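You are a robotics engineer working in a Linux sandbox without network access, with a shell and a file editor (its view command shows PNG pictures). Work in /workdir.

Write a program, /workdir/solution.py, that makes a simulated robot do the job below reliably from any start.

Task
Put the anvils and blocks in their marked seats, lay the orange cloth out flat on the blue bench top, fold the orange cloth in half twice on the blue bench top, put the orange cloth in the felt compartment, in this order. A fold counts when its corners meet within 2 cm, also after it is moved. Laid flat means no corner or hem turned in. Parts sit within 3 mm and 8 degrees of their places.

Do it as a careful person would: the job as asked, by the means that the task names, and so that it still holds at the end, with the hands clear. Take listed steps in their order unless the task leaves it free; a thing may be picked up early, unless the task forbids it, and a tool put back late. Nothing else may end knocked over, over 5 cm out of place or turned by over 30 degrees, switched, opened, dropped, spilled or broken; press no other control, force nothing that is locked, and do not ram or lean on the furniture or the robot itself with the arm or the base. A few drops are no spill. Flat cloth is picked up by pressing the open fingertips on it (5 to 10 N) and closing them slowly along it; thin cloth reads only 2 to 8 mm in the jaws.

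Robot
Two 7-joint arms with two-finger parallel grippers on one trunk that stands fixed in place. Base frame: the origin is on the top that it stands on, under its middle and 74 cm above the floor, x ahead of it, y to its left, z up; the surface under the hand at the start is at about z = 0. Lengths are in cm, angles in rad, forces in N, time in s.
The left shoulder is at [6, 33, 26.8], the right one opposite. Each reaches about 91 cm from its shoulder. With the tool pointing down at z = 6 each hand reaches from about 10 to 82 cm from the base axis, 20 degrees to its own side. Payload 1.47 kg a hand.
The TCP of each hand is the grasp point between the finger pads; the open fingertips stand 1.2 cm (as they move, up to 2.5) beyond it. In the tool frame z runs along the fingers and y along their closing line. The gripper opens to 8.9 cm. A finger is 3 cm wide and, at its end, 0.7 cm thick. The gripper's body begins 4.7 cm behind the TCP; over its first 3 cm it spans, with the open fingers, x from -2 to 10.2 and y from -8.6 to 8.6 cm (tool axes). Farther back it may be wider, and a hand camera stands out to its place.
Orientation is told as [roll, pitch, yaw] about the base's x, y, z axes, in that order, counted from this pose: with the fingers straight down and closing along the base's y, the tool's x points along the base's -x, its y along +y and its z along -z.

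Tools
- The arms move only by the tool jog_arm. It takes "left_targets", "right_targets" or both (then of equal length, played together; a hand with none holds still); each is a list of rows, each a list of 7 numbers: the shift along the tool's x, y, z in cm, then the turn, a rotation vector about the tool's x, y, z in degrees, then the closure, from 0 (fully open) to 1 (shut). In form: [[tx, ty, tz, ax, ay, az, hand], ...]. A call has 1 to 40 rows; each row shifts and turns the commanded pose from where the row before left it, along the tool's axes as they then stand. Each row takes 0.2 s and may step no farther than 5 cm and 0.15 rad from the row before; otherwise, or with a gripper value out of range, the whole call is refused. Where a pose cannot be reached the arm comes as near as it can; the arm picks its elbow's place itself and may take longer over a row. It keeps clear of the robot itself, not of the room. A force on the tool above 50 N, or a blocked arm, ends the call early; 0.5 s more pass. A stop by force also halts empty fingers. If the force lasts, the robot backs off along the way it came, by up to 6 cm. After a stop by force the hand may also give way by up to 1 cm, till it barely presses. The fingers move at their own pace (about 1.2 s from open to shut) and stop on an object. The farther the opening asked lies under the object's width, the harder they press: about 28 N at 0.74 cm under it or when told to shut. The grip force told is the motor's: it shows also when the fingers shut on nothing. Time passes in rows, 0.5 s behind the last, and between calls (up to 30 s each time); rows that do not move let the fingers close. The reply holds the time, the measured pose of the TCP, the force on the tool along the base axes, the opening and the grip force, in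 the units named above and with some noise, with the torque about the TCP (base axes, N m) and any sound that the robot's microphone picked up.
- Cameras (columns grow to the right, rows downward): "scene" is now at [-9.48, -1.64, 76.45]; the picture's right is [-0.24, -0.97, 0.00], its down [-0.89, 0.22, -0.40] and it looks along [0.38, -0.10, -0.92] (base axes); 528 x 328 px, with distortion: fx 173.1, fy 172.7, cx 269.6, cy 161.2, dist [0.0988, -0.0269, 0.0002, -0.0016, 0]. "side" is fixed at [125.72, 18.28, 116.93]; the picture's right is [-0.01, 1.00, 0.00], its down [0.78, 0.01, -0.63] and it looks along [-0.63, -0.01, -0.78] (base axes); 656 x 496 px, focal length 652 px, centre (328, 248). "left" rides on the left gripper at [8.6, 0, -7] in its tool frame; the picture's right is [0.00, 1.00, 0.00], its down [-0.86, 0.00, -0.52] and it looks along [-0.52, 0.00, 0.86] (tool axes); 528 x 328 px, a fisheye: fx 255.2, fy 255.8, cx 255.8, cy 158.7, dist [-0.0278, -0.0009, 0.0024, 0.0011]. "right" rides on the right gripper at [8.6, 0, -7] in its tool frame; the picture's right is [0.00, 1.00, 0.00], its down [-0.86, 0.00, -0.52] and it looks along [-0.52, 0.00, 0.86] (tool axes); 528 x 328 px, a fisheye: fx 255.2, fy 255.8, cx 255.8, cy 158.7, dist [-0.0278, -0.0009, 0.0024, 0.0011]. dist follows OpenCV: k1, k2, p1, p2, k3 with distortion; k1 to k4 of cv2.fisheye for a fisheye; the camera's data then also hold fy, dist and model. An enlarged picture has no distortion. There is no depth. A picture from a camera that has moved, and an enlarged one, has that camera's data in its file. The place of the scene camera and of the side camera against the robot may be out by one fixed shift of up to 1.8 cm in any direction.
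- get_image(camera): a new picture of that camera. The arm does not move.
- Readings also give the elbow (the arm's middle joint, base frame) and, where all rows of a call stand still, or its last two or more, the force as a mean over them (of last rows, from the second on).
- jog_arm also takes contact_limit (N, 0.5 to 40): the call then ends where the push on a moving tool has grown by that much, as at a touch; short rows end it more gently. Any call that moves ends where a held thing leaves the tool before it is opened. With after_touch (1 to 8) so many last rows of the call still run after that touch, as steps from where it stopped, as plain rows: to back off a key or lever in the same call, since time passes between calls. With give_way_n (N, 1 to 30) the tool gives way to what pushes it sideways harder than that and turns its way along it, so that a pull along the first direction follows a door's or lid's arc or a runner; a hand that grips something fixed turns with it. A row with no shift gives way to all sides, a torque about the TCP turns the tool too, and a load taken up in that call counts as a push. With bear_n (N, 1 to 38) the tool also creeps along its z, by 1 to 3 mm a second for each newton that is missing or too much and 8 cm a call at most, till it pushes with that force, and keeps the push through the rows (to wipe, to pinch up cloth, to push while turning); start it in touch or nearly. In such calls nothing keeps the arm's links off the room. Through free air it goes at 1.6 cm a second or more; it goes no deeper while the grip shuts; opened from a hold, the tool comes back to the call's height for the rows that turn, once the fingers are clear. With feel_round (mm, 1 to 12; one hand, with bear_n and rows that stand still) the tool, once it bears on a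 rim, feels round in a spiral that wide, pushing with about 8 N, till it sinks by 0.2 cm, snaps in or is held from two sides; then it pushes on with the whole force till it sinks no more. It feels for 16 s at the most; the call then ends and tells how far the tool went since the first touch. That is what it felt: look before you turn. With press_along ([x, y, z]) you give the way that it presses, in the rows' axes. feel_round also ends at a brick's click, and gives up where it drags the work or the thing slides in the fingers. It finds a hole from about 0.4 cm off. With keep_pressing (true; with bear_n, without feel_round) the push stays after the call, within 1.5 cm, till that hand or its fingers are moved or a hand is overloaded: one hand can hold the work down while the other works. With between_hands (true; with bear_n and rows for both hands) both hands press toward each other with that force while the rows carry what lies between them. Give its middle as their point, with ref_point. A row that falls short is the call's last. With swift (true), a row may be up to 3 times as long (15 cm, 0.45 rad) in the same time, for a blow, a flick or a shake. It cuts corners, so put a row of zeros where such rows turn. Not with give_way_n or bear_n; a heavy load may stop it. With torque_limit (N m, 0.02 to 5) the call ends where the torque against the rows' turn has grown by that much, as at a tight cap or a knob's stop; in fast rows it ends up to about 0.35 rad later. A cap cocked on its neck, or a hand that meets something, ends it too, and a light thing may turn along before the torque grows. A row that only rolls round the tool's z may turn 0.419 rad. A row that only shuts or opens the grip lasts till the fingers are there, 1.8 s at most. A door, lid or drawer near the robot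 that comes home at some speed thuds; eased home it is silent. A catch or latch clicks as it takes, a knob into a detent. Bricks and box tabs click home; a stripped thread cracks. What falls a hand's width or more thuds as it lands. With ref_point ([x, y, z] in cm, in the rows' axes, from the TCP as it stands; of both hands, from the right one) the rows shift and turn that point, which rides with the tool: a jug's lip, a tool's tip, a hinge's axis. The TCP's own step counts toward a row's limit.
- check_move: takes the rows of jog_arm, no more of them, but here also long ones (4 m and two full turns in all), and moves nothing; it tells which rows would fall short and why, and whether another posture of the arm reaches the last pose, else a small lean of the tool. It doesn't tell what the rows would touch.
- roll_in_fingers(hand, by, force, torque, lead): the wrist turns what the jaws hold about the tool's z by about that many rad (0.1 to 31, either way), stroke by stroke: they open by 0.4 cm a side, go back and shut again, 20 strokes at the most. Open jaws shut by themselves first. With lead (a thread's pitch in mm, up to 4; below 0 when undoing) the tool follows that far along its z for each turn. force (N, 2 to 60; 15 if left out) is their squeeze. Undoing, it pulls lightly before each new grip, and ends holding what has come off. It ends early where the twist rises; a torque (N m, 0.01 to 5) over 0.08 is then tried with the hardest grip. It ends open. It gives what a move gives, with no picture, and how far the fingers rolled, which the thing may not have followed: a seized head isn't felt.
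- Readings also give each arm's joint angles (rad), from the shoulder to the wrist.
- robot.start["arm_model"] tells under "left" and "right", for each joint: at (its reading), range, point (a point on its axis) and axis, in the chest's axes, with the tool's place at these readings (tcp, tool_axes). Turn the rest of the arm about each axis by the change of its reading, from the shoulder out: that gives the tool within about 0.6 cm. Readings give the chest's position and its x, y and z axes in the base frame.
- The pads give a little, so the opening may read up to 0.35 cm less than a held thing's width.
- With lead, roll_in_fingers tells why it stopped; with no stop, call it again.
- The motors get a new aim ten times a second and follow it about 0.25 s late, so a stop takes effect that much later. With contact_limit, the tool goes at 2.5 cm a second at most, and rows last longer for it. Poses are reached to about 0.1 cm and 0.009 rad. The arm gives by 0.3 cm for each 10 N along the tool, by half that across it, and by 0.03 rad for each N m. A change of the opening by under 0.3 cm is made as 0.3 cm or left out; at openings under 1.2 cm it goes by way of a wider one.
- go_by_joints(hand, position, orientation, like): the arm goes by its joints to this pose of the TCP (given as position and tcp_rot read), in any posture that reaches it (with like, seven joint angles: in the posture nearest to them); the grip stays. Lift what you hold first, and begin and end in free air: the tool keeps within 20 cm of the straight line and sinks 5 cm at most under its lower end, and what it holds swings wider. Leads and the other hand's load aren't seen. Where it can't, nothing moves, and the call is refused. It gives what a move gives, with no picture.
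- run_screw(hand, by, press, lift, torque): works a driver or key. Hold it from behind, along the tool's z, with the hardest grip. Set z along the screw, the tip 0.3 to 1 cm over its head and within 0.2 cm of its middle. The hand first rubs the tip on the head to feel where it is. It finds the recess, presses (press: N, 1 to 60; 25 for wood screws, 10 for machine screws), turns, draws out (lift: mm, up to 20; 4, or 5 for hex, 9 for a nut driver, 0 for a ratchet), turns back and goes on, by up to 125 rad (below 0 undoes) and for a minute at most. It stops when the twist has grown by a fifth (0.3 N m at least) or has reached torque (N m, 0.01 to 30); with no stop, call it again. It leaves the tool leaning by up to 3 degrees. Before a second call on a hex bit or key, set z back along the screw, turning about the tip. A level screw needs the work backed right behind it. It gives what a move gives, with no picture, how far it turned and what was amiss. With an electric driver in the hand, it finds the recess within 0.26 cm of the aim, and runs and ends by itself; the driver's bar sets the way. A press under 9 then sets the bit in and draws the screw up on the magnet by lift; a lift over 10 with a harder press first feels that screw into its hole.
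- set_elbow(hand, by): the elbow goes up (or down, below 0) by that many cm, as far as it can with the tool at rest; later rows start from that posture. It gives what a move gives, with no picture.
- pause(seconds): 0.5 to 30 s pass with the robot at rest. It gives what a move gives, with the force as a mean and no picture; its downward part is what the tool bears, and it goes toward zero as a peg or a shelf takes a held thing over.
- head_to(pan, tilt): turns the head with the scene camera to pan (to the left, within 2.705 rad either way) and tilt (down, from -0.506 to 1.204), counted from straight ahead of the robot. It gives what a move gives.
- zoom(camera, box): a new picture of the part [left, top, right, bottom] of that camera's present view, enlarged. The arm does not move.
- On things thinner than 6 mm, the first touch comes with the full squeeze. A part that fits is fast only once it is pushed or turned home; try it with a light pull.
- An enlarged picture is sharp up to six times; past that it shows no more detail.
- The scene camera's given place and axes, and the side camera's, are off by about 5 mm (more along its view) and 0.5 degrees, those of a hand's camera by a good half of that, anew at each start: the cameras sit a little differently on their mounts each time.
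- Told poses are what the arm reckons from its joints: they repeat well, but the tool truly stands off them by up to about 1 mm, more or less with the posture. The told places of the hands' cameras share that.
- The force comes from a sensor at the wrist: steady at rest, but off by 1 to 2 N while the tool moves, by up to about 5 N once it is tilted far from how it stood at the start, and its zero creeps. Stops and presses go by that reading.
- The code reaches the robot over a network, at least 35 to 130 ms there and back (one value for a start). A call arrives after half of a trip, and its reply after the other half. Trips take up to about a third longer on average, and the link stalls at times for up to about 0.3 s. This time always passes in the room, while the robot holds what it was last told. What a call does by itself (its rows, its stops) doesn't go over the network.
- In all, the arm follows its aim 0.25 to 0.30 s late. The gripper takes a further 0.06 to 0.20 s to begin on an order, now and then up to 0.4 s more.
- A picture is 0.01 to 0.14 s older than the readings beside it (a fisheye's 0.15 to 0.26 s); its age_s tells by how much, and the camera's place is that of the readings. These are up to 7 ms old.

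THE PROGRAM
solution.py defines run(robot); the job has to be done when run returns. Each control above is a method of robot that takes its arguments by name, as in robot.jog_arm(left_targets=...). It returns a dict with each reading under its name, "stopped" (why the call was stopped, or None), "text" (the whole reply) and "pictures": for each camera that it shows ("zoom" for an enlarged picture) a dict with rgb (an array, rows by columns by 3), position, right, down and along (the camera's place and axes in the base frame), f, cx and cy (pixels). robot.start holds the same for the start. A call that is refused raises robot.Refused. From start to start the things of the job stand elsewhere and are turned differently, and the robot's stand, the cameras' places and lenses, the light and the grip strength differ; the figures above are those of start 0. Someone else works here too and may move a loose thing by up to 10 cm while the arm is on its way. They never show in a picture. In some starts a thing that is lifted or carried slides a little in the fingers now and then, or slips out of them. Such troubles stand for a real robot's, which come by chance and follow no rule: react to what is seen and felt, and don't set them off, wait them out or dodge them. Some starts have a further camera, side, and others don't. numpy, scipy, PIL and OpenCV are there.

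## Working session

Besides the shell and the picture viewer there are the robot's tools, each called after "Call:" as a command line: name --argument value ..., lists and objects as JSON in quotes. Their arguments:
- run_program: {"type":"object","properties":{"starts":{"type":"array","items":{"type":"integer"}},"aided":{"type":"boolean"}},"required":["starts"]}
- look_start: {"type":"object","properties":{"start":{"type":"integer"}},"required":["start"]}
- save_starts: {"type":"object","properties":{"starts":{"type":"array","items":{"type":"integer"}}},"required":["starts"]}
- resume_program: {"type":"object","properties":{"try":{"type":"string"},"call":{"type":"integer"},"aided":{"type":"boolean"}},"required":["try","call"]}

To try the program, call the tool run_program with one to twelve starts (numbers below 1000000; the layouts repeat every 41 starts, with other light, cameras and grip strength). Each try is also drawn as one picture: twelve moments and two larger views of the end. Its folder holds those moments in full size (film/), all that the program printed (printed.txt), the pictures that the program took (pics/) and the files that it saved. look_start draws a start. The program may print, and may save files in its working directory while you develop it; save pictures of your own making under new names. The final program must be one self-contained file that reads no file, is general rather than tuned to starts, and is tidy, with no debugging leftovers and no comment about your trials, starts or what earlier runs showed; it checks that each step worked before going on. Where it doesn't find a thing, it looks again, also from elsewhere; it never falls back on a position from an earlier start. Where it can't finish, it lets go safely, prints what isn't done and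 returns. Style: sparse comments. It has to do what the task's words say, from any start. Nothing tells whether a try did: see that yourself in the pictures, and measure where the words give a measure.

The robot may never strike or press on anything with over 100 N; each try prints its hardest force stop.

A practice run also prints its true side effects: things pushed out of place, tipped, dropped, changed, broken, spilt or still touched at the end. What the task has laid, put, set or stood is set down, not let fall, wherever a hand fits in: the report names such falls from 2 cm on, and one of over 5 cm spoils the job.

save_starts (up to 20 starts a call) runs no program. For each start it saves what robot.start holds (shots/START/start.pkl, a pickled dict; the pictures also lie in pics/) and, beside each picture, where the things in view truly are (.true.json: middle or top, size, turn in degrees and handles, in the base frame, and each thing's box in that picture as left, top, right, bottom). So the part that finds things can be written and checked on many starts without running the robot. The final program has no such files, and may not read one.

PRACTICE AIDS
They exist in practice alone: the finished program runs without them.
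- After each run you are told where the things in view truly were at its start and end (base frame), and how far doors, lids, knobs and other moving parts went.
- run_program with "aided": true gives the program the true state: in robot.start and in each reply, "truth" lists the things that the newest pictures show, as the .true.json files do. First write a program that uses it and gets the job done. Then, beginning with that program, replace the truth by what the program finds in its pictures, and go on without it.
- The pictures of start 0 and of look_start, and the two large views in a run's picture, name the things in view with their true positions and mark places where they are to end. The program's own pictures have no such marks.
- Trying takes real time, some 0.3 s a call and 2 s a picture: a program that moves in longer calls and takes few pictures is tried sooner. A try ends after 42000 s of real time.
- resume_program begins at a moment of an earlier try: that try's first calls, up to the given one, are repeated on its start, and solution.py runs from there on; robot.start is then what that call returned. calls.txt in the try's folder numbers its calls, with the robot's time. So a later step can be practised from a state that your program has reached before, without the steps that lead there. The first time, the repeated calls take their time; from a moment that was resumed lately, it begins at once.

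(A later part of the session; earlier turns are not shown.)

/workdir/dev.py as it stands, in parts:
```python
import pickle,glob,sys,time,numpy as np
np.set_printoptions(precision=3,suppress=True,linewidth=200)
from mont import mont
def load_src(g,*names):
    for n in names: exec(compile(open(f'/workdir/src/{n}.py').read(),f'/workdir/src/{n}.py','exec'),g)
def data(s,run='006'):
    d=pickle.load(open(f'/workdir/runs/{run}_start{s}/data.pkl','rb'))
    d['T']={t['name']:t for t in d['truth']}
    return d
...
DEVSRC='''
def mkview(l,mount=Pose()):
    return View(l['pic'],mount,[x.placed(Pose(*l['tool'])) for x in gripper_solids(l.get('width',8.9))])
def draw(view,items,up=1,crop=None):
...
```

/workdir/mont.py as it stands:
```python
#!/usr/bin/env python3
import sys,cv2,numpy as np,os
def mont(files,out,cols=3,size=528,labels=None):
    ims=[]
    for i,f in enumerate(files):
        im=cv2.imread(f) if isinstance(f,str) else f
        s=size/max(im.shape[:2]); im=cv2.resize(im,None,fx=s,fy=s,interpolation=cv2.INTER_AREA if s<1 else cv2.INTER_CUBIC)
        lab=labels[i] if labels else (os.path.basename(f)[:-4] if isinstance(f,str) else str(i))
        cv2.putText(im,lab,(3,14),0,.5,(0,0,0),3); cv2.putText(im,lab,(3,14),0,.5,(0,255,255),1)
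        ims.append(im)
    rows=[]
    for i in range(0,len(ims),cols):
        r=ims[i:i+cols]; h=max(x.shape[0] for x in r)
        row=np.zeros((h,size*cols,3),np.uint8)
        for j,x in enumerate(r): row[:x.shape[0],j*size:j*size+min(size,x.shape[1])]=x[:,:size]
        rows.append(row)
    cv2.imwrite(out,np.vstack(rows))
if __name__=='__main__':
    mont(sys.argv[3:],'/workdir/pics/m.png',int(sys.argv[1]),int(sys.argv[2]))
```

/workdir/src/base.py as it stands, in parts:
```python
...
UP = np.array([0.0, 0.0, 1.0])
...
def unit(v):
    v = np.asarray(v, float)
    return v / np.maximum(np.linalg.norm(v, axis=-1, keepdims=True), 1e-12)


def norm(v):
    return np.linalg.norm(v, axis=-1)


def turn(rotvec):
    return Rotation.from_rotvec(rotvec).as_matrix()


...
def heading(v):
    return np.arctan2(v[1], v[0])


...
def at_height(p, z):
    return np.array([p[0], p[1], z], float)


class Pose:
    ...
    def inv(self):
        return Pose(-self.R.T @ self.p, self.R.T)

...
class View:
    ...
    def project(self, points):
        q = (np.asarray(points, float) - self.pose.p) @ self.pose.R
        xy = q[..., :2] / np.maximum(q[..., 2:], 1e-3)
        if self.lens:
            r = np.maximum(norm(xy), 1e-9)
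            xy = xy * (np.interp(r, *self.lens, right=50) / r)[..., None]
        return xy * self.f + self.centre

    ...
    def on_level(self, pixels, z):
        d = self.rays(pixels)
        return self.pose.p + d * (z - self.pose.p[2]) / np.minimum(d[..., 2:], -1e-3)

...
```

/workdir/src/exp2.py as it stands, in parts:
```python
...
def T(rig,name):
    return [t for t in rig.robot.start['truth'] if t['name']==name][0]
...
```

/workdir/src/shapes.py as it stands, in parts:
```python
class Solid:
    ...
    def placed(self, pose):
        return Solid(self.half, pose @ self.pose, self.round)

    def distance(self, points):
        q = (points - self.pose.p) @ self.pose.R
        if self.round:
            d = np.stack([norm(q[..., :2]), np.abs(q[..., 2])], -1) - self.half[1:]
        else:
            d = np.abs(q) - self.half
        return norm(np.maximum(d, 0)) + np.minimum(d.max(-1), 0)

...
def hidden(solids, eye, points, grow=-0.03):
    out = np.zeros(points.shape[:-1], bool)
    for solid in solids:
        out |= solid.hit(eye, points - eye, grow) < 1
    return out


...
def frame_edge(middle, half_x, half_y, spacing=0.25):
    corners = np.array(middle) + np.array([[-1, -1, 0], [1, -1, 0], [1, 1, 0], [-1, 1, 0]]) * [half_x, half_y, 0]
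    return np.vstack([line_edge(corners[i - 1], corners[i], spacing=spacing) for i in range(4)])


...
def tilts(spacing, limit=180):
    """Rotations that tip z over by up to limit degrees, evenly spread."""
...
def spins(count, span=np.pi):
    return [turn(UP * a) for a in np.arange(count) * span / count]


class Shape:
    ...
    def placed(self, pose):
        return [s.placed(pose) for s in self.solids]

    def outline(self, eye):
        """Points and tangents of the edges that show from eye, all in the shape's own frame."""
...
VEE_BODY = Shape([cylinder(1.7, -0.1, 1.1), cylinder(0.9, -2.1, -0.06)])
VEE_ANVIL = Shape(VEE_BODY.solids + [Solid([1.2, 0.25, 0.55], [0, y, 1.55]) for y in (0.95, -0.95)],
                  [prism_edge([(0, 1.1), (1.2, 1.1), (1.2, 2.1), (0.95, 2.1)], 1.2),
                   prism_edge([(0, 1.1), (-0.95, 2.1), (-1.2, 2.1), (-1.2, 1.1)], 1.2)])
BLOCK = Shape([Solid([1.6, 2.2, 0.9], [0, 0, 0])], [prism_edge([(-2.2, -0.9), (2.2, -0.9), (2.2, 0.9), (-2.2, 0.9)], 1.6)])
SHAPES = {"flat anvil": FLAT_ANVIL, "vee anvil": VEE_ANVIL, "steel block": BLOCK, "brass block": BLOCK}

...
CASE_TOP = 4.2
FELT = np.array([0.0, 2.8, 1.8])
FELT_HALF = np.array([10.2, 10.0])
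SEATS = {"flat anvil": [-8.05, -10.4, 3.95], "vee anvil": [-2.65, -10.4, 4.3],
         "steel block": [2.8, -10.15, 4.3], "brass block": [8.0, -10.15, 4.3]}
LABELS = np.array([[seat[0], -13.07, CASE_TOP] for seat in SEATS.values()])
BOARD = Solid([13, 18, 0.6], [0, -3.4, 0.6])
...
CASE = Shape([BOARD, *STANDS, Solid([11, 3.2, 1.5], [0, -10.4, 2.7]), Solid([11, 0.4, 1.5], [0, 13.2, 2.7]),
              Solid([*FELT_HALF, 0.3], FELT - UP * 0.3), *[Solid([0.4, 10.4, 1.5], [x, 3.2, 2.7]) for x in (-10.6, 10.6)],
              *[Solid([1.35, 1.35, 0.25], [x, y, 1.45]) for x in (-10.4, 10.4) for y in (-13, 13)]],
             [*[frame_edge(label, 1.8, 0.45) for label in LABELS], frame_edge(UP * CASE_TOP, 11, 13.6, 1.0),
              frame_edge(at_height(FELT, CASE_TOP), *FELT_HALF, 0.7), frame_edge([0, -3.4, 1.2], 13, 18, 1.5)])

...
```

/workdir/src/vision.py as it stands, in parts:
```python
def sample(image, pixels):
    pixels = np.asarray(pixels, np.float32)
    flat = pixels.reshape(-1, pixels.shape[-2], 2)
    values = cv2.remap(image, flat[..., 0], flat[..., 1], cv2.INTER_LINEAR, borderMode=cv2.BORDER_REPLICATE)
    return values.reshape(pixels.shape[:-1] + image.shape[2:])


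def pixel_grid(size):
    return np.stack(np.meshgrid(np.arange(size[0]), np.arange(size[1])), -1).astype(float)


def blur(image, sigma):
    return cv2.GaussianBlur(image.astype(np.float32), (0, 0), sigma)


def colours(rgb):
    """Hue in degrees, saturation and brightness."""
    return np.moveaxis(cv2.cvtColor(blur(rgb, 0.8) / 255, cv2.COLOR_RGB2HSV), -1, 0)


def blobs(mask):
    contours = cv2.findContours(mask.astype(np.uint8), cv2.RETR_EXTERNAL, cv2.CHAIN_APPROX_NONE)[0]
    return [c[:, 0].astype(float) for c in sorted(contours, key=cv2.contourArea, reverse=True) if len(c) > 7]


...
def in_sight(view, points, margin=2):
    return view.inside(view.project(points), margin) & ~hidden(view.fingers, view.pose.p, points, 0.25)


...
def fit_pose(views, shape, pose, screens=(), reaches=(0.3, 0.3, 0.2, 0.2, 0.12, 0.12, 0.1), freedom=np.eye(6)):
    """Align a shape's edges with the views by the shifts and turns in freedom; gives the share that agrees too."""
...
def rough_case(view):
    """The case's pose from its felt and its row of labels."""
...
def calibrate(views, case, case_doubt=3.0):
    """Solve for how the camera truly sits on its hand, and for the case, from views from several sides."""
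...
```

```bash
cd /workdir; python3 - <<'E'
s=open('src/shapes.py').read()
s=s.replace('[-8.05, -10.4, 3.95]','[-8.0, -10.4, 3.95]').replace('[-2.65, -10.4, 4.3]','[-2.6, -10.4, 4.3]').replace('-13.07','-13.06')
s=s.replace('''frame_edge(UP * CASE_TOP, 11, 13.6, 1.0),
              frame_edge(at_height(FELT, CASE_TOP), *FELT_HALF, 0.7), frame_edge([0, -3.4, 1.2], 13, 18, 1.5)])''','''frame_edge(UP * CASE_TOP, 10.96, 13.56, 1.0),
              frame_edge([0, 2.85, CASE_TOP], 10.32, 10.08, 0.7), frame_edge([0, -3.4, 1.2], 12.96, 17.97, 1.5)])''').replace('frame_edge(label, 1.8, 0.45)','frame_edge(label, 1.81, 0.47)')
open('src/shapes.py','w').write(s)
E
cat > src/survey.py <<'E'


class Plan:
    """A square grid over the bench, as seen from above."""

    def __init__(self, middle, half, cell):
        self.corner, self.cell = np.asarray(middle[:2], float) - half, cell
        xy = self.corner + pixel_grid([int(2 * half / cell) + 1] * 2) * cell
        self.points = np.dstack([xy, np.zeros(xy.shape[:2])])

    def cells(self, points):
        return (np.asarray(points)[..., :2] - self.corner) / self.cell

    def places(self, cells):
        return np.insert(self.corner + np.asarray(cells, float) * self.cell, 2, 0, -1)

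    def paint(self, view, image, z=0.0):
        """The image laid on the level z, and which cells it covers."""
        points = self.points + UP * z
        seen = in_sight(view, points)
        return sample(image.astype(np.float32), view.project(points)) * seen, seen


def depth_inside(polygon, points):
    """How far points lie inside a convex polygon."""
    sides = unit(np.cross(UP, np.roll(polygon, -1, 0) - polygon))
    sides *= np.sign(((polygon.mean(0) - polygon) * sides).sum(1))[:, None]
    return (points @ sides.T - (polygon * sides).sum(1)).min(-1)


def is_cloth(rgb):
    hue, saturation, value = colours(rgb)
    return ((hue < 42) | (hue > 345)) & (saturation > 0.3) & (value > 0.06)


def bench_outline(views, case):
    """The convex outline of the blue top that the case stands on."""
    plan, blue, seen = Plan(case.p, 90, 0.5), 0, 0
    for view in views:
        hue, saturation, _ = colours(view.rgb)
        painted, covered = plan.paint(view, (hue > 185) & (hue < 245) & (saturation > 0.12))
        weight = (view.f[0] / norm(plan.points - view.pose.p)) ** 2
        blue, seen = blue + painted * weight, seen + covered * weight
    board = BOARD.placed(case).distance(plan.points) < 3
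    top = ndimage.label(ndimage.binary_opening((blue > 0.55 * seen) | board, iterations=6))[0]
    return plan.places(cv2.convexHull(np.float32(blobs(top == np.bincount(top[board]).argmax())[0]))[:, 0])


def part_evidence(view, case, bench):
    """For each kind of shape, the pixels that look like it rather than like the bench, the wood or the felt."""
    hue, saturation, value = colours(view.rgb)
    red, green, blue = np.moveaxis(blur(view.rgb, 0.8) + 6, -1, 0)
    warmth = (red - blue) / (red + blue)
    pixels = pixel_grid(view.size)
    on_top = case.inv()(view.on_level(pixels, CASE_TOP))
    label = (np.abs(on_top[..., 1] - LABELS[0, 1]) < 0.65) & (np.abs(on_top[..., 0]) < 10.2)
    ground = view.on_level(pixels, 0)
    on_bench = cv2.resize(np.float32(depth_inside(bench, ground[::4, ::4])), tuple(view.size.tolist())) > 0.3
    near = on_bench & (norm(ground - case.p) < 35)
    cool, light = np.percentile(warmth[near], 20), np.median(value[near])
    grey = (warmth > 0.4 * cool) & (warmth < 0.09) & (green < 1.06 * np.maximum(red, blue))
    yellow = (hue > 41) & (hue < 65) & ((saturation > 0.55) | (value > 0.95))
    dark = (value < 0.55 * light) & (np.abs(warmth) < 0.13) & (saturation < 0.33)
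    fair = ~label & ~hidden(view.fingers, view.pose.p, ground, 0.2)
    return np.dstack([(grey & ~dark) * np.where(on_bench, 1, 0.3), dark, yellow]).astype(np.float32) * fair[..., None]


def edge_responses(view, middle, scale, half):
    """A patch round middle at scale pixels per cm: its axes, and how strongly edges of 8 directions show in it."""
    sight = unit(middle - view.pose.p)
    right = unit(np.cross(view.pose.R[:, 1], sight))
    axes = np.array([right, np.cross(sight, right)])
    places = middle + (pixel_grid([2 * half + 1] * 2) - half) @ axes / scale
    shrink = view.f[0] / norm(middle - view.pose.p) / scale
    tone = sample(np.sqrt(blur(view.rgb, max(0.6, 0.5 * shrink)) + 8), view.project(places))
    gx, gy = (cv2.Scharr(tone, -1, *d) / 32 for d in ((1, 0), (0, 1)))
    xx, yy, xy = (gx * gx).sum(-1), (gy * gy).sum(-1), (gx * gy).sum(-1)
    strength, angle = np.sqrt(xx + yy), 0.5 * np.arctan2(2 * xy, xx - yy)
    across = np.dstack([np.cos(angle), np.sin(angle)]) * 1.5
    beside = [sample(strength, pixel_grid(strength.shape) + s * across) for s in (1, -1)]
    crest = np.clip((strength - 0.5 * (beside[0] + beside[1])) / 0.25, 0, 1) * (strength > np.maximum(*beside))
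    maps = np.array([blur(cv2.dilate(np.float32(crest * np.cos(angle - k * np.pi / 8) ** 10), np.ones((2, 2))), 0.8)
                     for k in range(8)])
    return axes, (maps - 0.7 * blur(maps.mean(0), 3)) * in_sight(view, places)


def search_poses(views, shape, rotations, middle, span, screens, keep):
    """The best poses, among these rotations and shifts of up to span from middle."""
    scale = 8.0
    reach = int(span * 1.8 * scale)
    half = reach + int(3.4 * scale)
    steps = np.arange(-span, span + 0.01, 0.16)
    shifts = np.stack(np.meshgrid(steps, steps, steps), -1).reshape(-1, 3)
    shifts = shifts[np.min([s.distance(middle + shifts) for s in screens] + [middle[2] + shifts[:, 2]], 0) > -0.5]
    patches = []
    for view in views:
        axes, maps = edge_responses(view, middle, scale, half)
        rays = middle + shifts - view.pose.p
        flat = (rays @ axes.T) * (norm(middle - view.pose.p) ** 2 / (rays @ (middle - view.pose.p)))[:, None]
        column, row = np.clip(np.round(flat * scale).astype(int) + reach, 0, 2 * reach).T
        windows = np.lib.stride_tricks.sliding_window_view(maps, (2 * reach + 1,) * 2, (1, 2))
        patches.append((view.pose.p, axes, windows, row * (2 * reach + 1) + column))
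    results = []
    for R in rotations:
        total, count = np.zeros(len(shifts), np.float32), 0
        for eye, axes, windows, index in patches:
            points, tangents = shape.outline((eye - middle) @ R)
            rays = points @ R.T + middle - eye
            flat = (rays @ axes.T) * (norm(middle - eye) ** 2 / (rays @ (middle - eye)))[:, None]
            column, row = (np.round(flat * scale).astype(int) + half - reach).T
            direction = np.round((heading(axes @ R @ tangents.T) + np.pi / 2) * 8 / np.pi).astype(int) % 8
            total += windows[direction, row, column].sum(0).ravel()[index]
            count += len(points) + 25
        total[middle[2] + shifts[:, 2] + (shape.points @ R[2]).min() < -0.4] = -1
        best = total.argmax()
        results.append((total[best] / count, Pose(middle + shifts[best], R)))
    return [pose for _, pose in sorted(results, key=lambda r: -r[0])[:keep]]


def locate(views, shape, middle, screens):
    """The pose in which a shape lies near middle, whichever way up, and how well the views agree with it."""
    views = [v for v in views if in_sight(v, middle, 10)]
    distinct = []
    for view in sorted(views, key=lambda v: -v.f[0] * in_sight(v, middle + VEE_BODY.points * 1.5).mean() ** 4):
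        if all(norm(view.pose.p - other.pose.p) > 3 for other in distinct):
            distinct.append(view)
    if len(distinct) < 2:
        return Pose(middle), 0.0
    if shape is BLOCK:
        rotations = [tilt @ spin for tilt in tilts(11, 34) for spin in spins(20)]
        rotations += [spin @ turn(axis * np.pi / 2) for axis in np.eye(3)[:2] for spin in spins(20)]
        guesses = search_poses(distinct, shape, rotations, middle, 1.9, screens, 12)
    else:
        guesses = search_poses(distinct, VEE_BODY if shape is VEE_ANVIL else shape, tilts(11.25), middle, 1.9, screens, 10)
    if shape is VEE_ANVIL:
        guesses = [search_poses(distinct, shape, [g.R @ spin for spin in spins(14)], g.p, 0.4, screens, 1)[0] for g in guesses]
        guesses += search_poses(distinct, shape, [t @ spin for t in tilts(11, 12) for spin in spins(14)], middle, 1.9, screens, 4)
    fits = [fit_pose(distinct, shape, guess, screens, (0.3, 0.2, 0.2, 0.12)) for guess in guesses]
    return fit_pose(distinct, shape, max(fits, key=lambda fit: fit[1])[0], screens)


def silhouette(view, shape, pose):
    mask = np.zeros(view.rgb.shape[:2], np.uint8)
    corners = cv2.convexHull(np.clip(view.project(pose(shape.points * 1.1)), -3e3, 3e3).astype(np.int32))
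    return cv2.fillConvexPoly(mask, corners, 1) > 0


def block_face(views, pose, x, y):
    """The colours on a grid over a block's upper face, from each view that sees it."""
    up = np.sign(pose.R[2, 2])
    points = pose(np.dstack([*np.meshgrid(x, y), np.full((len(y), len(x)), 0.9 * up)]))
    return [sample(v.rgb, v.project(points)) for v in views
            if in_sight(v, points).all() and unit(v.pose.p - pose.p) @ pose.R[:, 2] * up > 0.3]


def find_parts(views, case, bench, wanted, known):
    """Poses of the wanted parts: the strongest patch of part-like pixels is explained first, and so on."""
    screens = CASE.placed(case)
    evidence = [part_evidence(view, case, bench) for view in views]
    plan = Plan(case([0, -10, 0]), 36, 0.4)
    on_bench = depth_inside(bench, plan.points) > 0
    levels = (1.6, 2.4, 3.2, 4.0, 4.8)
    sights = [[(v.project(plan.points + UP * z), in_sight(v, plan.points + UP * z)) for v in views] for z in levels]
    found = dict(known)
    for _ in range(len(wanted) + 4):
        missing = [name for name in wanted if name not in found]
        if not missing:
            break
        for view, image in zip(views, evidence):
            for name, pose in found.items():
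                image[silhouette(view, SHAPES[name], pose)] = 0
        votes = np.array([blur(sum(sample(image, pixels) * seen[..., None] for image, (pixels, seen) in zip(evidence, row))
                               / np.maximum(sum(seen for _, seen in row), 0.6 * len(views))[..., None], 1.8) for row in sights])
        peak = np.unravel_index((votes.sum(-1) * on_bench).argmax(), votes.shape[:3])
        grey, dark, yellow = votes[peak]
        if grey + dark + yellow < 0.12:
            break
        middle = at_height(plan.points[peak[1:]], np.clip(levels[peak[0]] - 0.5, 2.2, 3.4))
        on_bench &= norm(plan.points - at_height(middle, 0)) > 1.8
        likeness = {"brass block": 2 * yellow - 0.1, "vee anvil": 2 * dark + 0.2 * grey - yellow,
                    "steel block": grey - yellow, "flat anvil": grey + 0.3 * dark - yellow}
        others = screens + [s for name, pose in found.items() for s in SHAPES[name].placed(pose)]
        fits = {}
        for name in sorted(missing, key=lambda n: -likeness[n]):
            if likeness[name] > 0 and not any(fit[1] > SURE for fit in fits.values()):
                fits[name] = locate(views, SHAPES[name], middle, others)
        debug("candidate", case.inv()(middle), votes[peak], {n: round(f[1], 2) for n, f in fits.items()})
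        name = max(fits, key=lambda n: fits[n][1], default=None)
        if name and fits[name][1] > LIKELY:
            found[name] = fits[name][0]
    return found


SURE, LIKELY = 0.62, 0.45
E
cat > t3.py <<'E'
from dev import *
load_src(globals(),'base','shapes','vision','survey'); exec(DEVSRC)
cv2.setNumThreads(1)
def debug(*a): print('   ',*a)
TN={'flat anvil':'flat anvil','vee anvil':'vee anvil','steel block':'steel hardness block','brass block':'brass hardness block'}
for s in map(int,sys.argv[1:]):
    d=data(s); t=time.time()
    W=[mkview(l) for l in d['log'] if l['tag']=='wide']
    V=[mkview(l) for l in d['log'] if l['tag']=='seats' and l['hand']=='right']
    m,case,a=calibrate(W+V,rough_case(W[0]))
    bench=bench_outline(W,case)
    F=find_parts(W,case,bench,list(SHAPES),{})
    print(s,round(time.time()-t),case.inv()(bench).min(0),case.inv()(bench).max(0))
    res={}
    for n in SHAPES:
        if n not in F: print('  MISSING',n); continue
        C=[mkview(l,m) for l in d['log'] if l['tag']==TN[n]]
        p,a=fit_pose(C,SHAPES[n],F[n],CASE.placed(case)); T=d['T'][TN[n]]
        print('  ',n[:5],F[n].p-T['centre'],round(np.degrees(np.arccos(F[n].R[2,2]))),'|',p.p-T['centre'],round(np.degrees(np.arccos(p.R[2,2]))),T['tilt'],round(a,2))
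        res[n]=(p.p,p.R)
    pickle.dump(((m.p,m.R),(case.p,case.R),res),open(f'runs/006_start{s}/fit.pkl','wb'))
E
export OMP_NUM_THREADS=1 OPENBLAS_NUM_THREADS=1; python3 t3.py 0 2 > a.txt 2>&1 & python3 t3.py 4 3 > b.txt 2>&1; wait; cat a.txt b.txt
```

```text
    candidate [-10.458 -20.473   2.2  ] [0.967 0.    0.033] {'flat anvil': np.float64(0.36), 'steel block': np.float64(0.65)}
    candidate [-12.997 -29.808   2.2  ] [0.994 0.006 0.   ] {'flat anvil': np.float64(0.18), 'vee anvil': np.float64(0.18)}
    candidate [-11.017 -29.524   2.2  ] [0.996 0.004 0.   ] {'flat anvil': np.float64(0.16), 'vee anvil': np.float64(0.16)}
    candidate [ -8.754 -29.522   2.2  ] [0.999 0.    0.   ] {'flat anvil': np.float64(0.15), 'vee anvil': np.float64(0.14)}
    candidate [-14.977 -29.527   2.2  ] [0.998 0.001 0.   ] {'flat anvil': np.float64(0.19), 'vee anvil': np.float64(0.17)}
    candidate [ -6.775 -29.238   2.2  ] [0.998 0.    0.   ] {'flat anvil': np.float64(0.17), 'vee anvil': np.float64(0.16)}
    candidate [ -4.512 -29.236   2.2  ] [0.997 0.    0.   ] {'flat anvil': np.float64(0.16), 'vee anvil': np.float64(0.16)}
    candidate [ -2.532 -28.952   2.2  ] [0.994 0.    0.   ] {'flat anvil': np.float64(0.17), 'vee anvil': np.float64(0.15)}
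0 33 [-46.66  -37.509   0.   ] [71.784 61.898  0.   ]
  MISSING flat anvil
  MISSING vee anvil
   steel [-0.059 -0.006 -0.277] 1 | [ 0.008  0.033 -0.193] 4 0 0.75
  MISSING brass block
    candidate [-22.616  -6.532   2.2  ] [0.99  0.001 0.016] {'flat anvil': np.float64(0.25), 'steel block': np.float64(0.24), 'vee anvil': np.float64(0.24)}
    candidate [-23.458  -4.549   2.2  ] [0.987 0.    0.019] {'flat anvil': np.float64(0.25), 'steel block': np.float64(0.26), 'vee anvil': np.float64(0.24)}
    candidate [-24.035  -7.941   2.2  ] [1. 0. 0.] {'flat anvil': np.float64(0.23), 'steel block': np.float64(0.24), 'vee anvil': np.float64(0.24)}
    candidate [-25.439  -4.825   2.2  ] [1. 0. 0.] {'flat anvil': np.float64(0.26), 'steel block': np.float64(0.22), 'vee anvil': np.float64(0.23)}
    candidate [-25.454  -9.351   2.2  ] [1. 0. 0.] {'flat anvil': np.float64(0.21), 'steel block': np.float64(0.22), 'vee anvil': np.float64(0.24)}
    candidate [-25.728  -6.804   2.2  ] [1. 0. 0.] {'flat anvil': np.float64(0.2), 'steel block': np.float64(0.2), 'vee anvil': np.float64(0.18)}
    candidate [-23.193  -9.924   3.4  ] [1. 0. 0.] {'flat anvil': np.float64(0.24), 'steel block': np.float64(0.24), 'vee anvil': np.float64(0.23)}
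    candidate [-26.873 -10.76    2.2  ] [1. 0. 0.] {'flat anvil': np.float64(0.2), 'steel block': np.float64(0.26), 'vee anvil': np.float64(0.23)}
2 55 [-45.681 -37.342   0.   ] [73.161 44.622  0.   ]
  MISSING flat anvil
  MISSING vee anvil
  MISSING steel block
  MISSING brass block
    candidate [ -1.043 -28.673   2.2  ] [0.978 0.013 0.   ] {'flat anvil': np.float64(0.29), 'steel block': np.float64(0.24), 'vee anvil': np.float64(0.31)}
    candidate [ 12.496 -20.689   3.4  ] [0.975 0.    0.   ] {'flat anvil': np.float64(0.64)}
    candidate [-15.183 -29.305   3.4  ] [0.974 0.    0.   ] {'steel block': np.float64(0.28), 'vee anvil': np.float64(0.16)}
    candidate [ -0.77  -26.692   2.2  ] [0.592 0.379 0.   ] {'vee anvil': np.float64(0.49), 'steel block': np.float64(0.36)}
    candidate [-10.145 -17.968   2.2  ] [0.966 0.    0.   ] {'steel block': np.float64(0.63)}
    candidate [-13.762 -30.713   2.2  ] [0.956 0.    0.   ] {}
    candidate [-16.885 -28.182   2.2  ] [0.942 0.    0.   ] {}
    candidate [  3.764 -28.367   2.2  ] [0.939 0.    0.   ] {}
4 24 [-46.257 -36.634   0.   ] [73.97  41.464  0.   ]
   flat  [ 0.04  -0.03  -0.086] 4 | [ 0.024 -0.088 -0.035] 6 5 0.81
   vee a [ 0.022 -0.002 -0.177] 69 | [0.008 0.016 0.008] 70 69 0.77
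   steel [-0.109  0.118 -0.266] 1 | [-0.057  0.144 -0.047] 2 0 0.78
  MISSING brass block
    candidate [  9.349 -18.185   3.4  ] [0.973 0.    0.054] {'flat anvil': np.float64(0.58), 'steel block': np.float64(0.4), 'vee anvil': np.float64(0.2), 'brass block': np.float64(0.4)}
    candidate [-14.672 -29.826   2.2  ] [0.997 0.    0.   ] {'steel block': np.float64(0.29), 'vee anvil': np.float64(0.18)}
    candidate [ -6.471 -28.962   2.2  ] [0.997 0.    0.   ] {'steel block': np.float64(0.26), 'vee anvil': np.float64(0.15)}
    candidate [ -4.491 -28.676   2.2  ] [0.994 0.    0.   ] {'steel block': np.float64(0.23), 'vee anvil': np.float64(0.16)}
    candidate [ -2.229 -28.672   2.2  ] [0.986 0.    0.   ] {'steel block': np.float64(0.28), 'vee anvil': np.float64(0.19)}
    candidate [ -8.45  -29.249   2.2  ] [0.983 0.    0.   ] {'steel block': np.float64(0.23), 'vee anvil': np.float64(0.14)}
    candidate [  0.034 -28.668   2.2  ] [0.98 0.   0.  ] {'steel block': np.float64(0.25), 'vee anvil': np.float64(0.2)}
    candidate [-16.088 -28.414   2.2  ] [0.976 0.    0.   ] {'steel block': np.float64(0.23), 'vee anvil': np.float64(0.16)}
3 39 [-45.586 -36.499   0.   ] [66.146 37.513  0.   ]
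   flat  [-0.037 -0.007 -0.054] 1 | [-0.028  0.036 -0.154] 3 0 0.86
  MISSING vee anvil
  MISSING steel block
  MISSING brass block
```

```bash
cd /workdir; cat > t4.py <<'E'
from dev import *
load_src(globals(),'base','shapes','vision','survey'); exec(DEVSRC)
out=[]
for s in map(int,sys.argv[1:]):
    d=data(s)
    W=[mkview(l) for l in d['log'] if l['tag']=='wide']
    m,case,a=calibrate(W,rough_case(W[0]))
    bench=bench_outline(W,case)
    for v in W:
        e=part_evidence(v,case,bench); h,sa,va=colours(v.rgb)
        im=v.rgb[...,::-1].astype(np.float32)
        for k,c in enumerate([(255,0,255),(0,0,255),(0,255,0)]): im+=(np.array(c)-im)*e[...,k:k+1]*.6
        b=((h>185)&(h<245)&(sa>.12)); b[::2]=0;b[:,::2]=0; im[b]=(255,255,0)
        out.append(cv2.polylines(im.astype(np.uint8),[np.clip(v.project(bench),-1e4,1e4).astype(np.int32)],True,(0,255,255)))
mont(out,'pics/m.png',4,400)
E
python3 t4.py 0 2 13
```

```text
(no output)
```

View /workdir/pics/m.png

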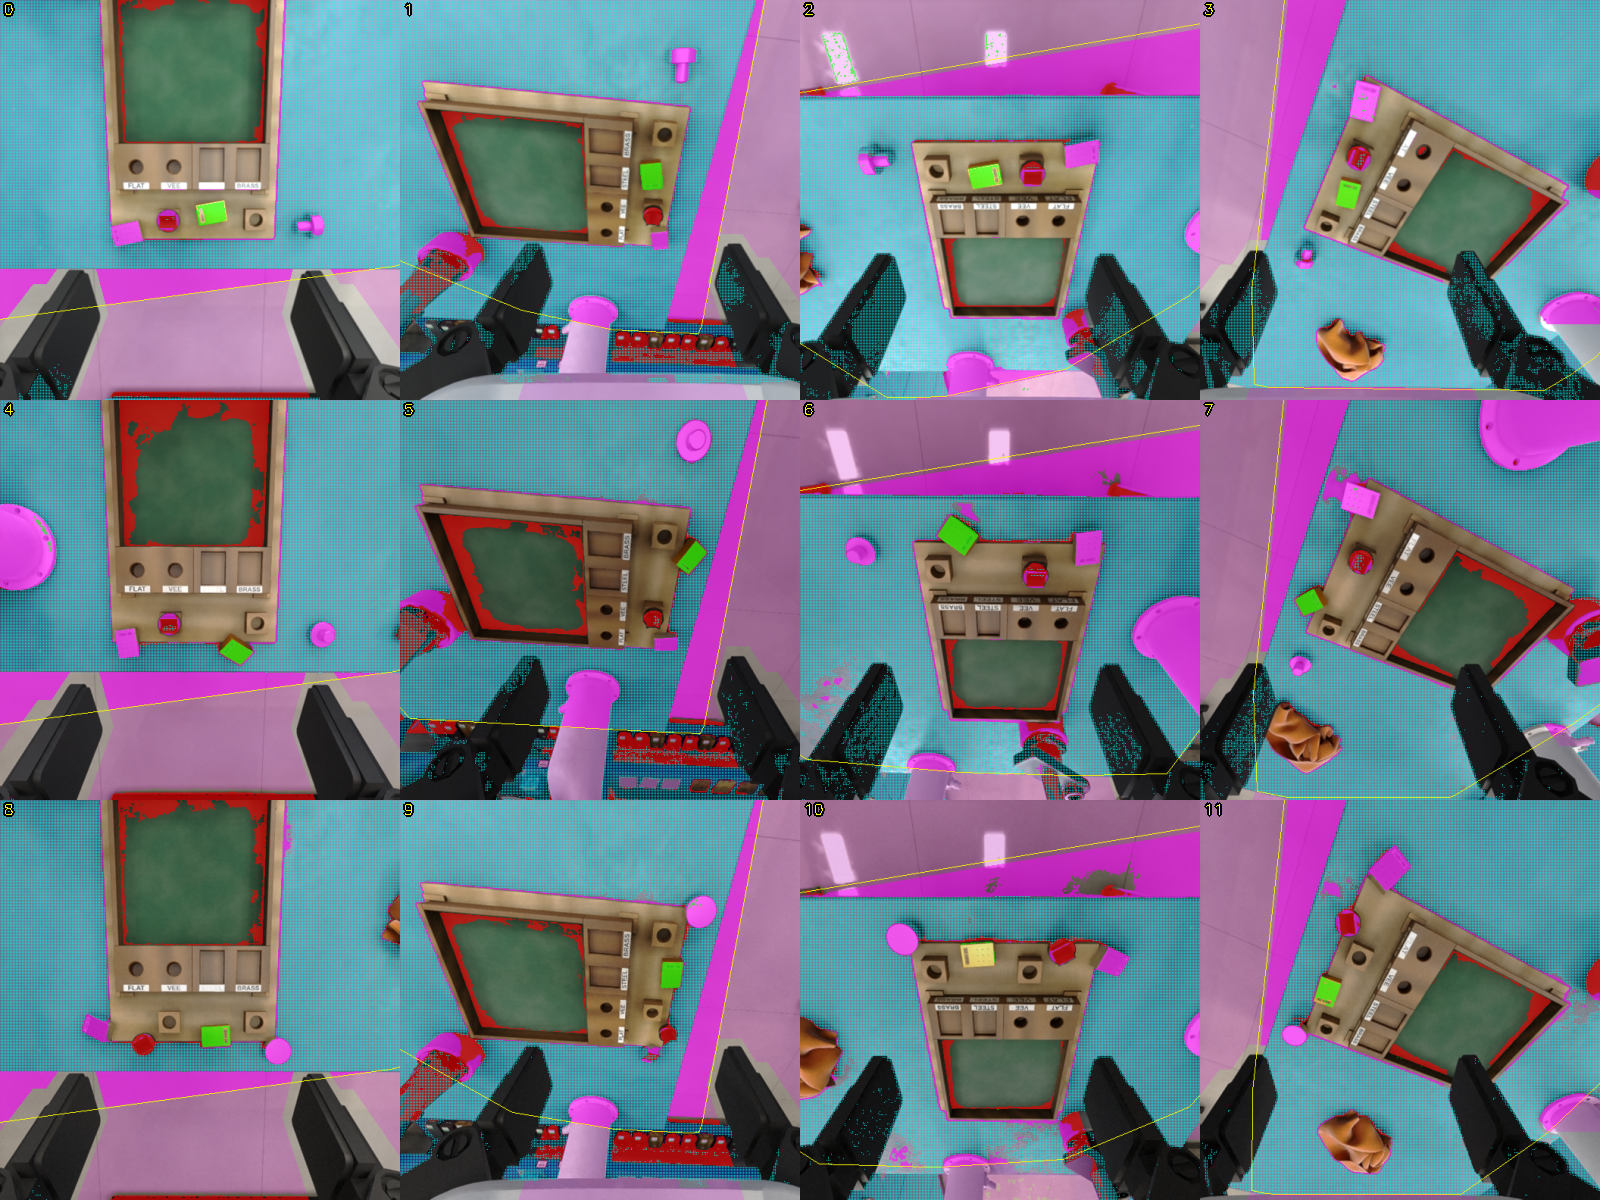

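```bash
cd /workdir; python3 - <<'E'
s=open('src/survey.py').read()
a=s.index('def depth_inside'); b=s.index('def edge_responses')
s=s[:a]+'''def clearance(mask, cell):
    """How far each cell lies inside the mask; negative outside it."""
    return np.float32(ndimage.distance_transform_edt(mask) - ndimage.distance_transform_edt(~mask)) * cell


def is_orange(rgb):
    hue, saturation, value = colours(rgb)
    return ((hue < 42) | (hue > 345)) & (saturation > 0.3) & (value > 0.06)


class Bench:
    """The blue top as far as the views show it, with the case and the cloth on it but without the robot's feet."""

    def __init__(self, views, case):
        self.plan = plan = Plan(case.p, 85, 0.5)
        top, seen = 0, 0
        for view in views:
            hue, saturation, _ = colours(view.rgb)
            blue = (hue > 185) & (hue < 245) & (saturation > 0.11)
            painted, covered = plan.paint(view, blue | (is_orange(view.rgb) & (saturation > 0.45)))
            weight = (view.f[0] / norm(plan.points - view.pose.p)) ** 2
            top, seen = top + painted * weight, seen + covered * weight
        board = BOARD.placed(case).distance(plan.points) < 2.5
        pieces = ndimage.label(ndimage.binary_opening((top > 0.5 * seen) | board, iterations=2))[0]
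        top = pieces == np.bincount(pieces[board]).argmax()
        self.map = clearance(clearance(top, plan.cell) > -4, plan.cell) - 4

    def depth(self, points):
        return sample(self.map, self.plan.cells(points))


def part_evidence(view, case, bench):
    """The pixels that are grey, black or yellow, unlike the bench, the wood and the felt."""
    hue, saturation, value = colours(view.rgb)
    red, green, blue = np.moveaxis(blur(view.rgb, 0.8) + 6, -1, 0)
    warmth = (red - blue) / (red + blue)
    pixels = pixel_grid(view.size)
    on_top = case.inv()(view.on_level(pixels, CASE_TOP))
    label = (np.abs(on_top[..., 1] - LABELS[0, 1]) < 0.65) & (np.abs(on_top[..., 0]) < 10.2)
    ground = view.on_level(pixels, 0)
    on_bench = bench.depth(ground) > 0.5
    if on_bench.mean() < 0.02:
        return np.zeros(view.rgb.shape, np.float32)
    cool, light = min(np.percentile(warmth[on_bench], 20), -0.12), np.median(value[on_bench])
    plain = green < 1.08 * np.maximum(red, blue)
    dark = plain & (value < 0.55 * light) & (np.abs(warmth) < 0.13)
    grey = plain & ~dark & (warmth > 0.4 * cool) & (warmth < 0.09)
    yellow = (hue > 41) & (hue < 65) & ((saturation > 0.58) | ((value > min(1.4 * light, 0.95)) & (saturation > 0.3)))
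    fair = ~label & ~hidden(view.fingers, view.pose.p, ground, 0.2)
    return np.dstack([grey * np.where(on_bench, 1, 0.3), dark, yellow]).astype(np.float32) * fair[..., None]


'''+s[b:]
s=s.replace("on_bench = depth_inside(bench, plan.points) > 0","on_bench = bench.depth(plan.points) > -0.5")
open('src/survey.py','w').write(s)
E
sed -i 's/bench=bench_outline(W,case)/bench=Bench(W,case)/; s/,case.inv()(bench).min(0),case.inv()(bench).max(0))/)/' t3.py
sed -i "s/{n: round(f\[1\], 2) for n, f in fits.items()}/{n[:3]: round(float(f[1]), 2) for n, f in fits.items()}/" src/survey.py
sed -i "s/precision=3/precision=2/" dev.py
export OMP_NUM_THREADS=1 OPENBLAS_NUM_THREADS=1; python3 t3.py 0 2 1 7 9 11 > a.txt 2>&1 & python3 t3.py 4 3 12 13 15 22 > b.txt 2>&1; wait; cat a.txt b.txt | sed 's/candidate//' | tr -s ' '
```

```text
 [-10.18 -20.19 2.2 ] [0.97 0. 0. ] {'fla': 0.33, 'ste': 0.65}
 [ 3.12 -17.07 2.7 ] [0. 0. 0.95] {'bra': 0.63}
 [ -3.67 -18.21 3.4 ] [0.13 0.8 0. ] {'vee': 0.5, 'fla': 0.36}
 [-15.57 16.29 2.2 ] [0.01 0.89 0. ] {'fla': 0.27}
 [ 18.67 -19.04 2.2 ] [0.77 0.08 0. ] {'fla': 0.5}
0 11
 flat [ 0.1 0.09 -0.33] 88 | [ 0.06 0.02 -0.26] 88 90 0.72
 vee a [ 0.03 0.08 -0.04] 2 | [-0.01 0.02 -0.02] 1 0 0.71
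 steel [-0.06 -0.01 -0.28] 1 | [ 0. 0.04 -0.19] 4 0 0.74
 brass [ 0.04 -0.05 -0.21] 1 | [ 0.05 -0.04 -0.14] 4 0 0.76
 [ 20.33 -20.25 2.2 ] [0.97 0. 0. ] {'fla': 0.53, 'ste': 0.29, 'vee': 0.26}
 [-10.5 -21.56 2.2 ] [0.97 0. 0. ] {'ste': 0.53, 'vee': 0.36}
 [-11.78 18.89 2.2 ] [0.26 0.69 0. ] {'vee': 0.3}
 [-6.7 17.74 3.4 ] [0.01 0.94 0. ] {'vee': 0.34}
 [ 6.75 -23.03 2.2 ] [0.01 0.01 0.93] {'bra': 0.54}
 [ -3.42 -17.91 3.4 ] [0.11 0.81 0. ] {'vee': 0.47}
2 19
 flat [-0.19 0.05 -0.45] 178 | [-0.16 0.05 -0.33] 179 180 0.73
 vee a [-0.02 -0.08 -0.02] 6 | [-0.04 -0.08 -0.01] 3 0 0.75
 steel [-0.09 -0.11 -0.06] 1 | [-0.06 -0.07 -0.13] 3 0 0.79
 brass [-0.08 0.03 -0.4 ] 19 | [-0.1 0.04 -0.19] 22 21 0.74
 [ 14.14 -20.19 2.7 ] [0.98 0. 0. ] {'fla': 0.56, 'ste': 0.28, 'vee': 0.19}
 [-10.19 -17.91 2.2 ] [0.95 0. 0. ] {'ste': 0.64}
 [-15.26 16.03 2.2 ] [0.02 0.88 0. ] {'vee': 0.3}
 [ -3.68 -18.2 3.4 ] [0.19 0.71 0. ] {'vee': 0.51}
 [-14.98 14.05 2.7 ] [0.05 0.74 0. ] {}
 [13.87 11.77 2.2 ] [0.67 0. 0. ] {}
 [-14.7 12.07 3.4 ] [0.05 0.61 0. ] {}
 [-14.13 17.73 2.2 ] [0.12 0.52 0. ] {}
1 12
 flat [ 0.18 -0.05 -0.35] 2 | [ 0.02 -0.03 -0.05] 4 0 0.73
 vee a [ 0.07 -0.07 -0.08] 2 | [0.1 0.04 0.06] 1 0 0.72
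 steel [ 0.06 0.02 -0.19] 2 | [ 0.07 0.02 -0.14] 2 0 0.86
 MISSING brass block
 [ 11.06 -22.7 2.7 ] [0.97 0. 0. ] {'fla': 0.57, 'ste': 0.29, 'vee': 0.19}
 [-15.62 16.27 2.2 ] [0. 0.97 0. ] {'vee': 0.28, 'ste': 0.37}
 [-10.16 -17.94 2.2 ] [0.96 0. 0. ] {'ste': 0.64}
 [-14.76 14.29 3.4 ] [0. 0.94 0. ] {'vee': 0.26}
 [ -5.06 -21.89 3.4 ] [0.01 0.91 0. ] {'vee': 0.46}
 [-16.74 14.57 2.2 ] [0. 0.82 0. ] {}
 [-15.04 12.31 3.4 ] [0.01 0.8 0. ] {}
 [-13.92 17.4 2.2 ] [0.06 0.74 0. ] {}
7 14
 flat [ 0.1 0.01 -0.2 ] 2 | [ 0.1 -0.06 -0.19] 2 0 0.83
 vee a [-0.04 -0.07 -0.11] 14 | [-0. 0.01 0.02] 19 18 0.73
 steel [-0.07 0.07 -0.31] 1 | [-0.04 0.01 -0.16] 2 0 0.83
 MISSING brass block
 [ 9.38 -18.14 3.4 ] [0.98 0. 0. ] {'fla': 0.57, 'ste': 0.38, 'vee': 0.2}
 [-12.94 -20.83 2.2 ] [0.97 0. 0. ] {'ste': 0.49, 'vee': 0.33}
 [ 3.16 -17.62 2.2 ] [0. 0. 0.95] {'bra': 0.54}
 [-14.87 15.93 2.2 ] [0. 0.92 0. ] {'vee': 0.29}
 [ -1.9 -23.31 2.2 ] [0.46 0.46 0. ] {'vee': 0.44}
 [-14.57 13.95 3.4 ] [0.01 0.86 0. ] {'vee': 0.28}
 [-14.6 17.91 2.2 ] [0.01 0.86 0. ] {'vee': 0.31}
 [-16.57 17.05 2.2 ] [0. 0.83 0. ] {'vee': 0.32}
9 18
 flat [ 0. -0.01 -0.18] 3 | [-0.08 0.08 -0.06] 3 0 0.74
 MISSING vee anvil
 steel [-0.09 0.1 -0.17] 1 | [-0.07 0.02 -0.22] 1 0 0.78
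 brass [-0.05 0.09 -0.16] 2 | [-0.09 0.05 -0.25] 4 0 0.81
 [ 9.61 -17.92 3.4 ] [0.98 0. 0. ] {'fla': 0.65}
 [ 3.11 -17.64 2.2 ] [0. 0. 0.95] {'bra': 0.65}
 [-13.87 -22.72 2.2 ] [0.94 0. 0. ] {'ste': 0.5, 'vee': 0.34}
 [-15.82 16.03 2.2 ] [0.01 0.92 0. ] {'vee': 0.3}
 [-14.14 -10.56 2.7 ] [0.06 0.85 0. ] {'vee': 0.43}
 [-14.69 14.33 2.7 ] [0.01 0.87 0. ] {'vee': 0.25}
 [-14.41 12.35 3.4 ] [0.03 0.68 0. ] {'vee': 0.29}
 [-14.13 17.16 2.2 ] [0.11 0.59 0. ] {'vee': 0.29}
11 16
 flat [ 0.03 -0.02 -0.31] 2 | [-0.02 -0.01 0. ] 4 0 0.83
 MISSING vee anvil
 steel [ 0.03 -0.1 -0.34] 33 | [ 0.15 -0.02 -0.12] 31 30 0.73
 brass [ 0. -0.04 -0.26] 2 | [0.08 0.05 0.02] 3 0 0.77
 [ 12.5 -20.69 3.4 ] [0.98 0. 0. ] {'fla': 0.64}
 [-10.14 -17.97 2.2 ] [0.97 0. 0. ] {'ste': 0.63}
 [ -0.78 -24.99 2.2 ] [0.44 0.46 0. ] {'vee': 0.49}
 [-15.39 15.38 2.2 ] [0.01 0.89 0. ] {}
 [-14.25 13.69 3.4 ] [0.02 0.78 0. ] {}
 [-14.27 17.09 2.2 ] [0.04 0.75 0. ] {}
 [-16.81 16.79 3.4 ] [0.03 0.72 0. ] {}
 [ 3.14 -17.06 2.2 ] [0. 0. 0.67] {'bra': 0.65}
4 11
 flat [ 0.04 -0.03 -0.09] 4 | [ 0.02 -0.09 -0.04] 6 5 0.81
 vee a [ 0.02 -0. -0.19] 69 | [0.01 0.01 0.01] 70 69 0.77
 steel [-0.11 0.12 -0.27] 1 | [-0.06 0.14 -0.05] 2 0 0.78
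 brass [ 0.02 0.07 -0.18] 2 | [-0.01 0.08 -0.04] 2 0 0.75
 [ 9.63 -17.9 3.4 ] [0.98 0. 0. ] {'fla': 0.58, 'ste': 0.36, 'vee': 0.2}
 [ 2.57 -23.29 2.2 ] [0. 0. 0.92] {'bra': 0.57}
 [ -0.55 -16.79 3.4 ] [0.18 0.74 0. ] {'vee': 0.47, 'ste': 0.47}
 [-14.41 -19.93 2.2 ] [0.84 0. 0. ] {'ste': 0.5}
3 12
 flat [-0.04 -0.01 -0.05] 1 | [-0.03 0.03 -0.15] 3 0 0.86
 vee a [-0. 0.08 -0.14] 9 | [ 0.01 0.06 -0. ] 5 6 0.73
 steel [-0.02 0.14 -0.21] 20 | [ 0.06 0.09 -0.15] 23 21 0.75
 brass [-0.07 0.11 -0.71] 22 | [-0.05 0.08 -0.22] 24 24 0.72
 [-11.2 16.07 3.4 ] [0.23 0.77 0. ] {'vee': 0.28, 'fla': 0.39, 'ste': 0.37}
 [-10.91 18.05 2.2 ] [0.24 0.76 0. ] {'vee': 0.27, 'fla': 0.32, 'ste': 0.4}
 [-10.62 20.03 2.2 ] [0.6 0.4 0. ] {'vee': 0.25, 'fla': 0.3, 'ste': 0.42}
 [-12.89 17.21 2.2 ] [0.47 0.52 0. ] {'vee': 0.26, 'fla': 0.29, 'ste': 0.37}
 [-12.6 19.19 2.2 ] [0.41 0.56 0. ] {'vee': 0.33, 'fla': 0.34, 'ste': 0.44}
 [-11.49 14.09 3.4 ] [0.32 0.66 0. ] {'vee': 0.35, 'fla': 0.37, 'ste': 0.37}
 [-12.77 -18.71 3.4 ] [0.97 0. 0. ] {'fla': 0.62}
 [-13.18 15.23 2.7 ] [0.47 0.49 0. ] {'vee': 0.34, 'ste': 0.29}
12 28
 flat [-0.03 -0.1 -0.11] 2 | [ 0.03 -0.09 -0.13] 1 0 0.85
 MISSING vee anvil
 MISSING steel block
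 MISSING brass block
 [ 12.99 -22.46 2.7 ] [0.98 0. 0. ] {'fla': 0.55, 'ste': 0.28, 'vee': 0.16}
 [ 3.1 -20.47 2.2 ] [0. 0. 0.95] {'bra': 0.55}
 [-15. -19.31 2.2 ] [0.78 0.16 0. ] {'ste': 0.57, 'vee': 0.33}
 [ -7.37 -21.3 3.4 ] [0.07 0.86 0. ] {'vee': 0.46}
13 14
 flat [ 0.07 -0.07 -0.08] 1 | [-0. -0.02 -0.11] 3 0 0.8
 vee a [ 0.15 -0.15 0.09] 3 | [ 0.14 -0.06 0.1 ] 1 0 0.72
 steel [ 0.02 -0.12 -0.1 ] 14 | [ 0.11 -0.05 0.08] 18 17 0.77
 brass [ 0.01 0.07 -0.24] 2 | [ 0.07 0.01 -0.11] 3 0 0.73
 [-10.2 -17.89 2.2 ] [0.97 0. 0. ] {'fla': 0.33, 'ste': 0.67}
 [ -3.7 -18.19 3.4 ] [0.16 0.75 0. ] {'vee': 0.56, 'fla': 0.37}
 [ 14.96 -19.94 2.2 ] [0.85 0.03 0. ] {'fla': 0.53}
 [-15.49 15.78 2.2 ] [0.03 0.79 0. ] {}
 [-15.21 13.8 2.7 ] [0.02 0.71 0. ] {}
 [ 30.82 -14.33 2.2 ] [0.65 0. 0. ] {}
 [-13.8 12.38 3.4 ] [0.07 0.54 0. ] {}
 [ 28.56 -14.32 3.4 ] [0.59 0. 0. ] {}
15 9
 flat [-0.03 -0.07 -0.43] 69 | [-0.08 -0. -0.23] 68 67 0.75
 vee a [-0.15 0.04 0. ] 6 | [-0.12 -0.03 0.04] 2 0 0.71
 steel [-0.24 -0.03 -0.34] 0 | [-0.11 -0.08 -0.09] 1 0 0.81
 MISSING brass block
 [-7.62 18.01 3.4 ] [0. 0.98 0. ] {'vee': 0.33, 'fla': 0.39, 'ste': 0.33}
 [-11.04 -18.76 2.2 ] [0.97 0. 0. ] {'fla': 0.38, 'ste': 0.62}
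 [-9.6 17.72 3.4 ] [0.03 0.9 0. ] {'vee': 0.3, 'fla': 0.33}
 [ -3.68 -18.2 3.4 ] [0.14 0.75 0. ] {'vee': 0.51, 'fla': 0.36}
 [ 12.44 -23.02 2.2 ] [0.83 0.03 0. ] {'fla': 0.55}
 [-5.64 17.72 3.4 ] [0.09 0.69 0. ] {}
 [ 4.52 -20.75 2.7 ] [0. 0. 0.6] {'bra': 0.68}
22 15
 flat [ 0.12 -0.02 -0.14] 62 | [ 0.01 -0.04 -0. ] 63 62 0.76
 vee a [ 0.03 0.03 -0.01] 4 | [ 0.04 -0.04 -0.03] 1 0 0.74
 steel [ 0.01 0.05 -0.32] 1 | [ 0.1 0.02 -0.06] 2 0 0.8
 brass [ 0.09 -0.01 -0.25] 0 | [ 0.13 -0.01 -0.07] 1 0 0.63
```

```bash
cd /workdir; cat > t4.py <<'E'
from dev import *
load_src(globals(),'base','shapes','vision','survey'); exec(DEVSRC)
TN={'flat anvil':'flat anvil','vee anvil':'vee anvil','steel block':'steel hardness block','brass block':'brass hardness block'}
out=[]
for s,n,vs in ((0,'flat anvil',(0,2)),(4,'vee anvil',(1,3)),(11,'vee anvil',(0,1)),(3,'steel block',(1,2)),(1,'flat anvil',(1,2)),(1,'brass block',(1,2))):
    d=data(s); m,c,res=pickle.load(open(f'runs/006_start{s}/fit.pkl','rb'))
    C=[mkview(l,Pose(*m)) for l in d['log'] if l['tag']==TN[n]]
    p=Pose(*res[n]) if n in res else Pose(d['T'][TN[n]]['centre'],c[1])
    for i in vs: out.append(draw(C[i],[(SHAPES[n],p)],2,(p.p,3)))
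mont(out,'pics/m.png',4,420)
E
python3 t4.py
```

```text
(no output)
```

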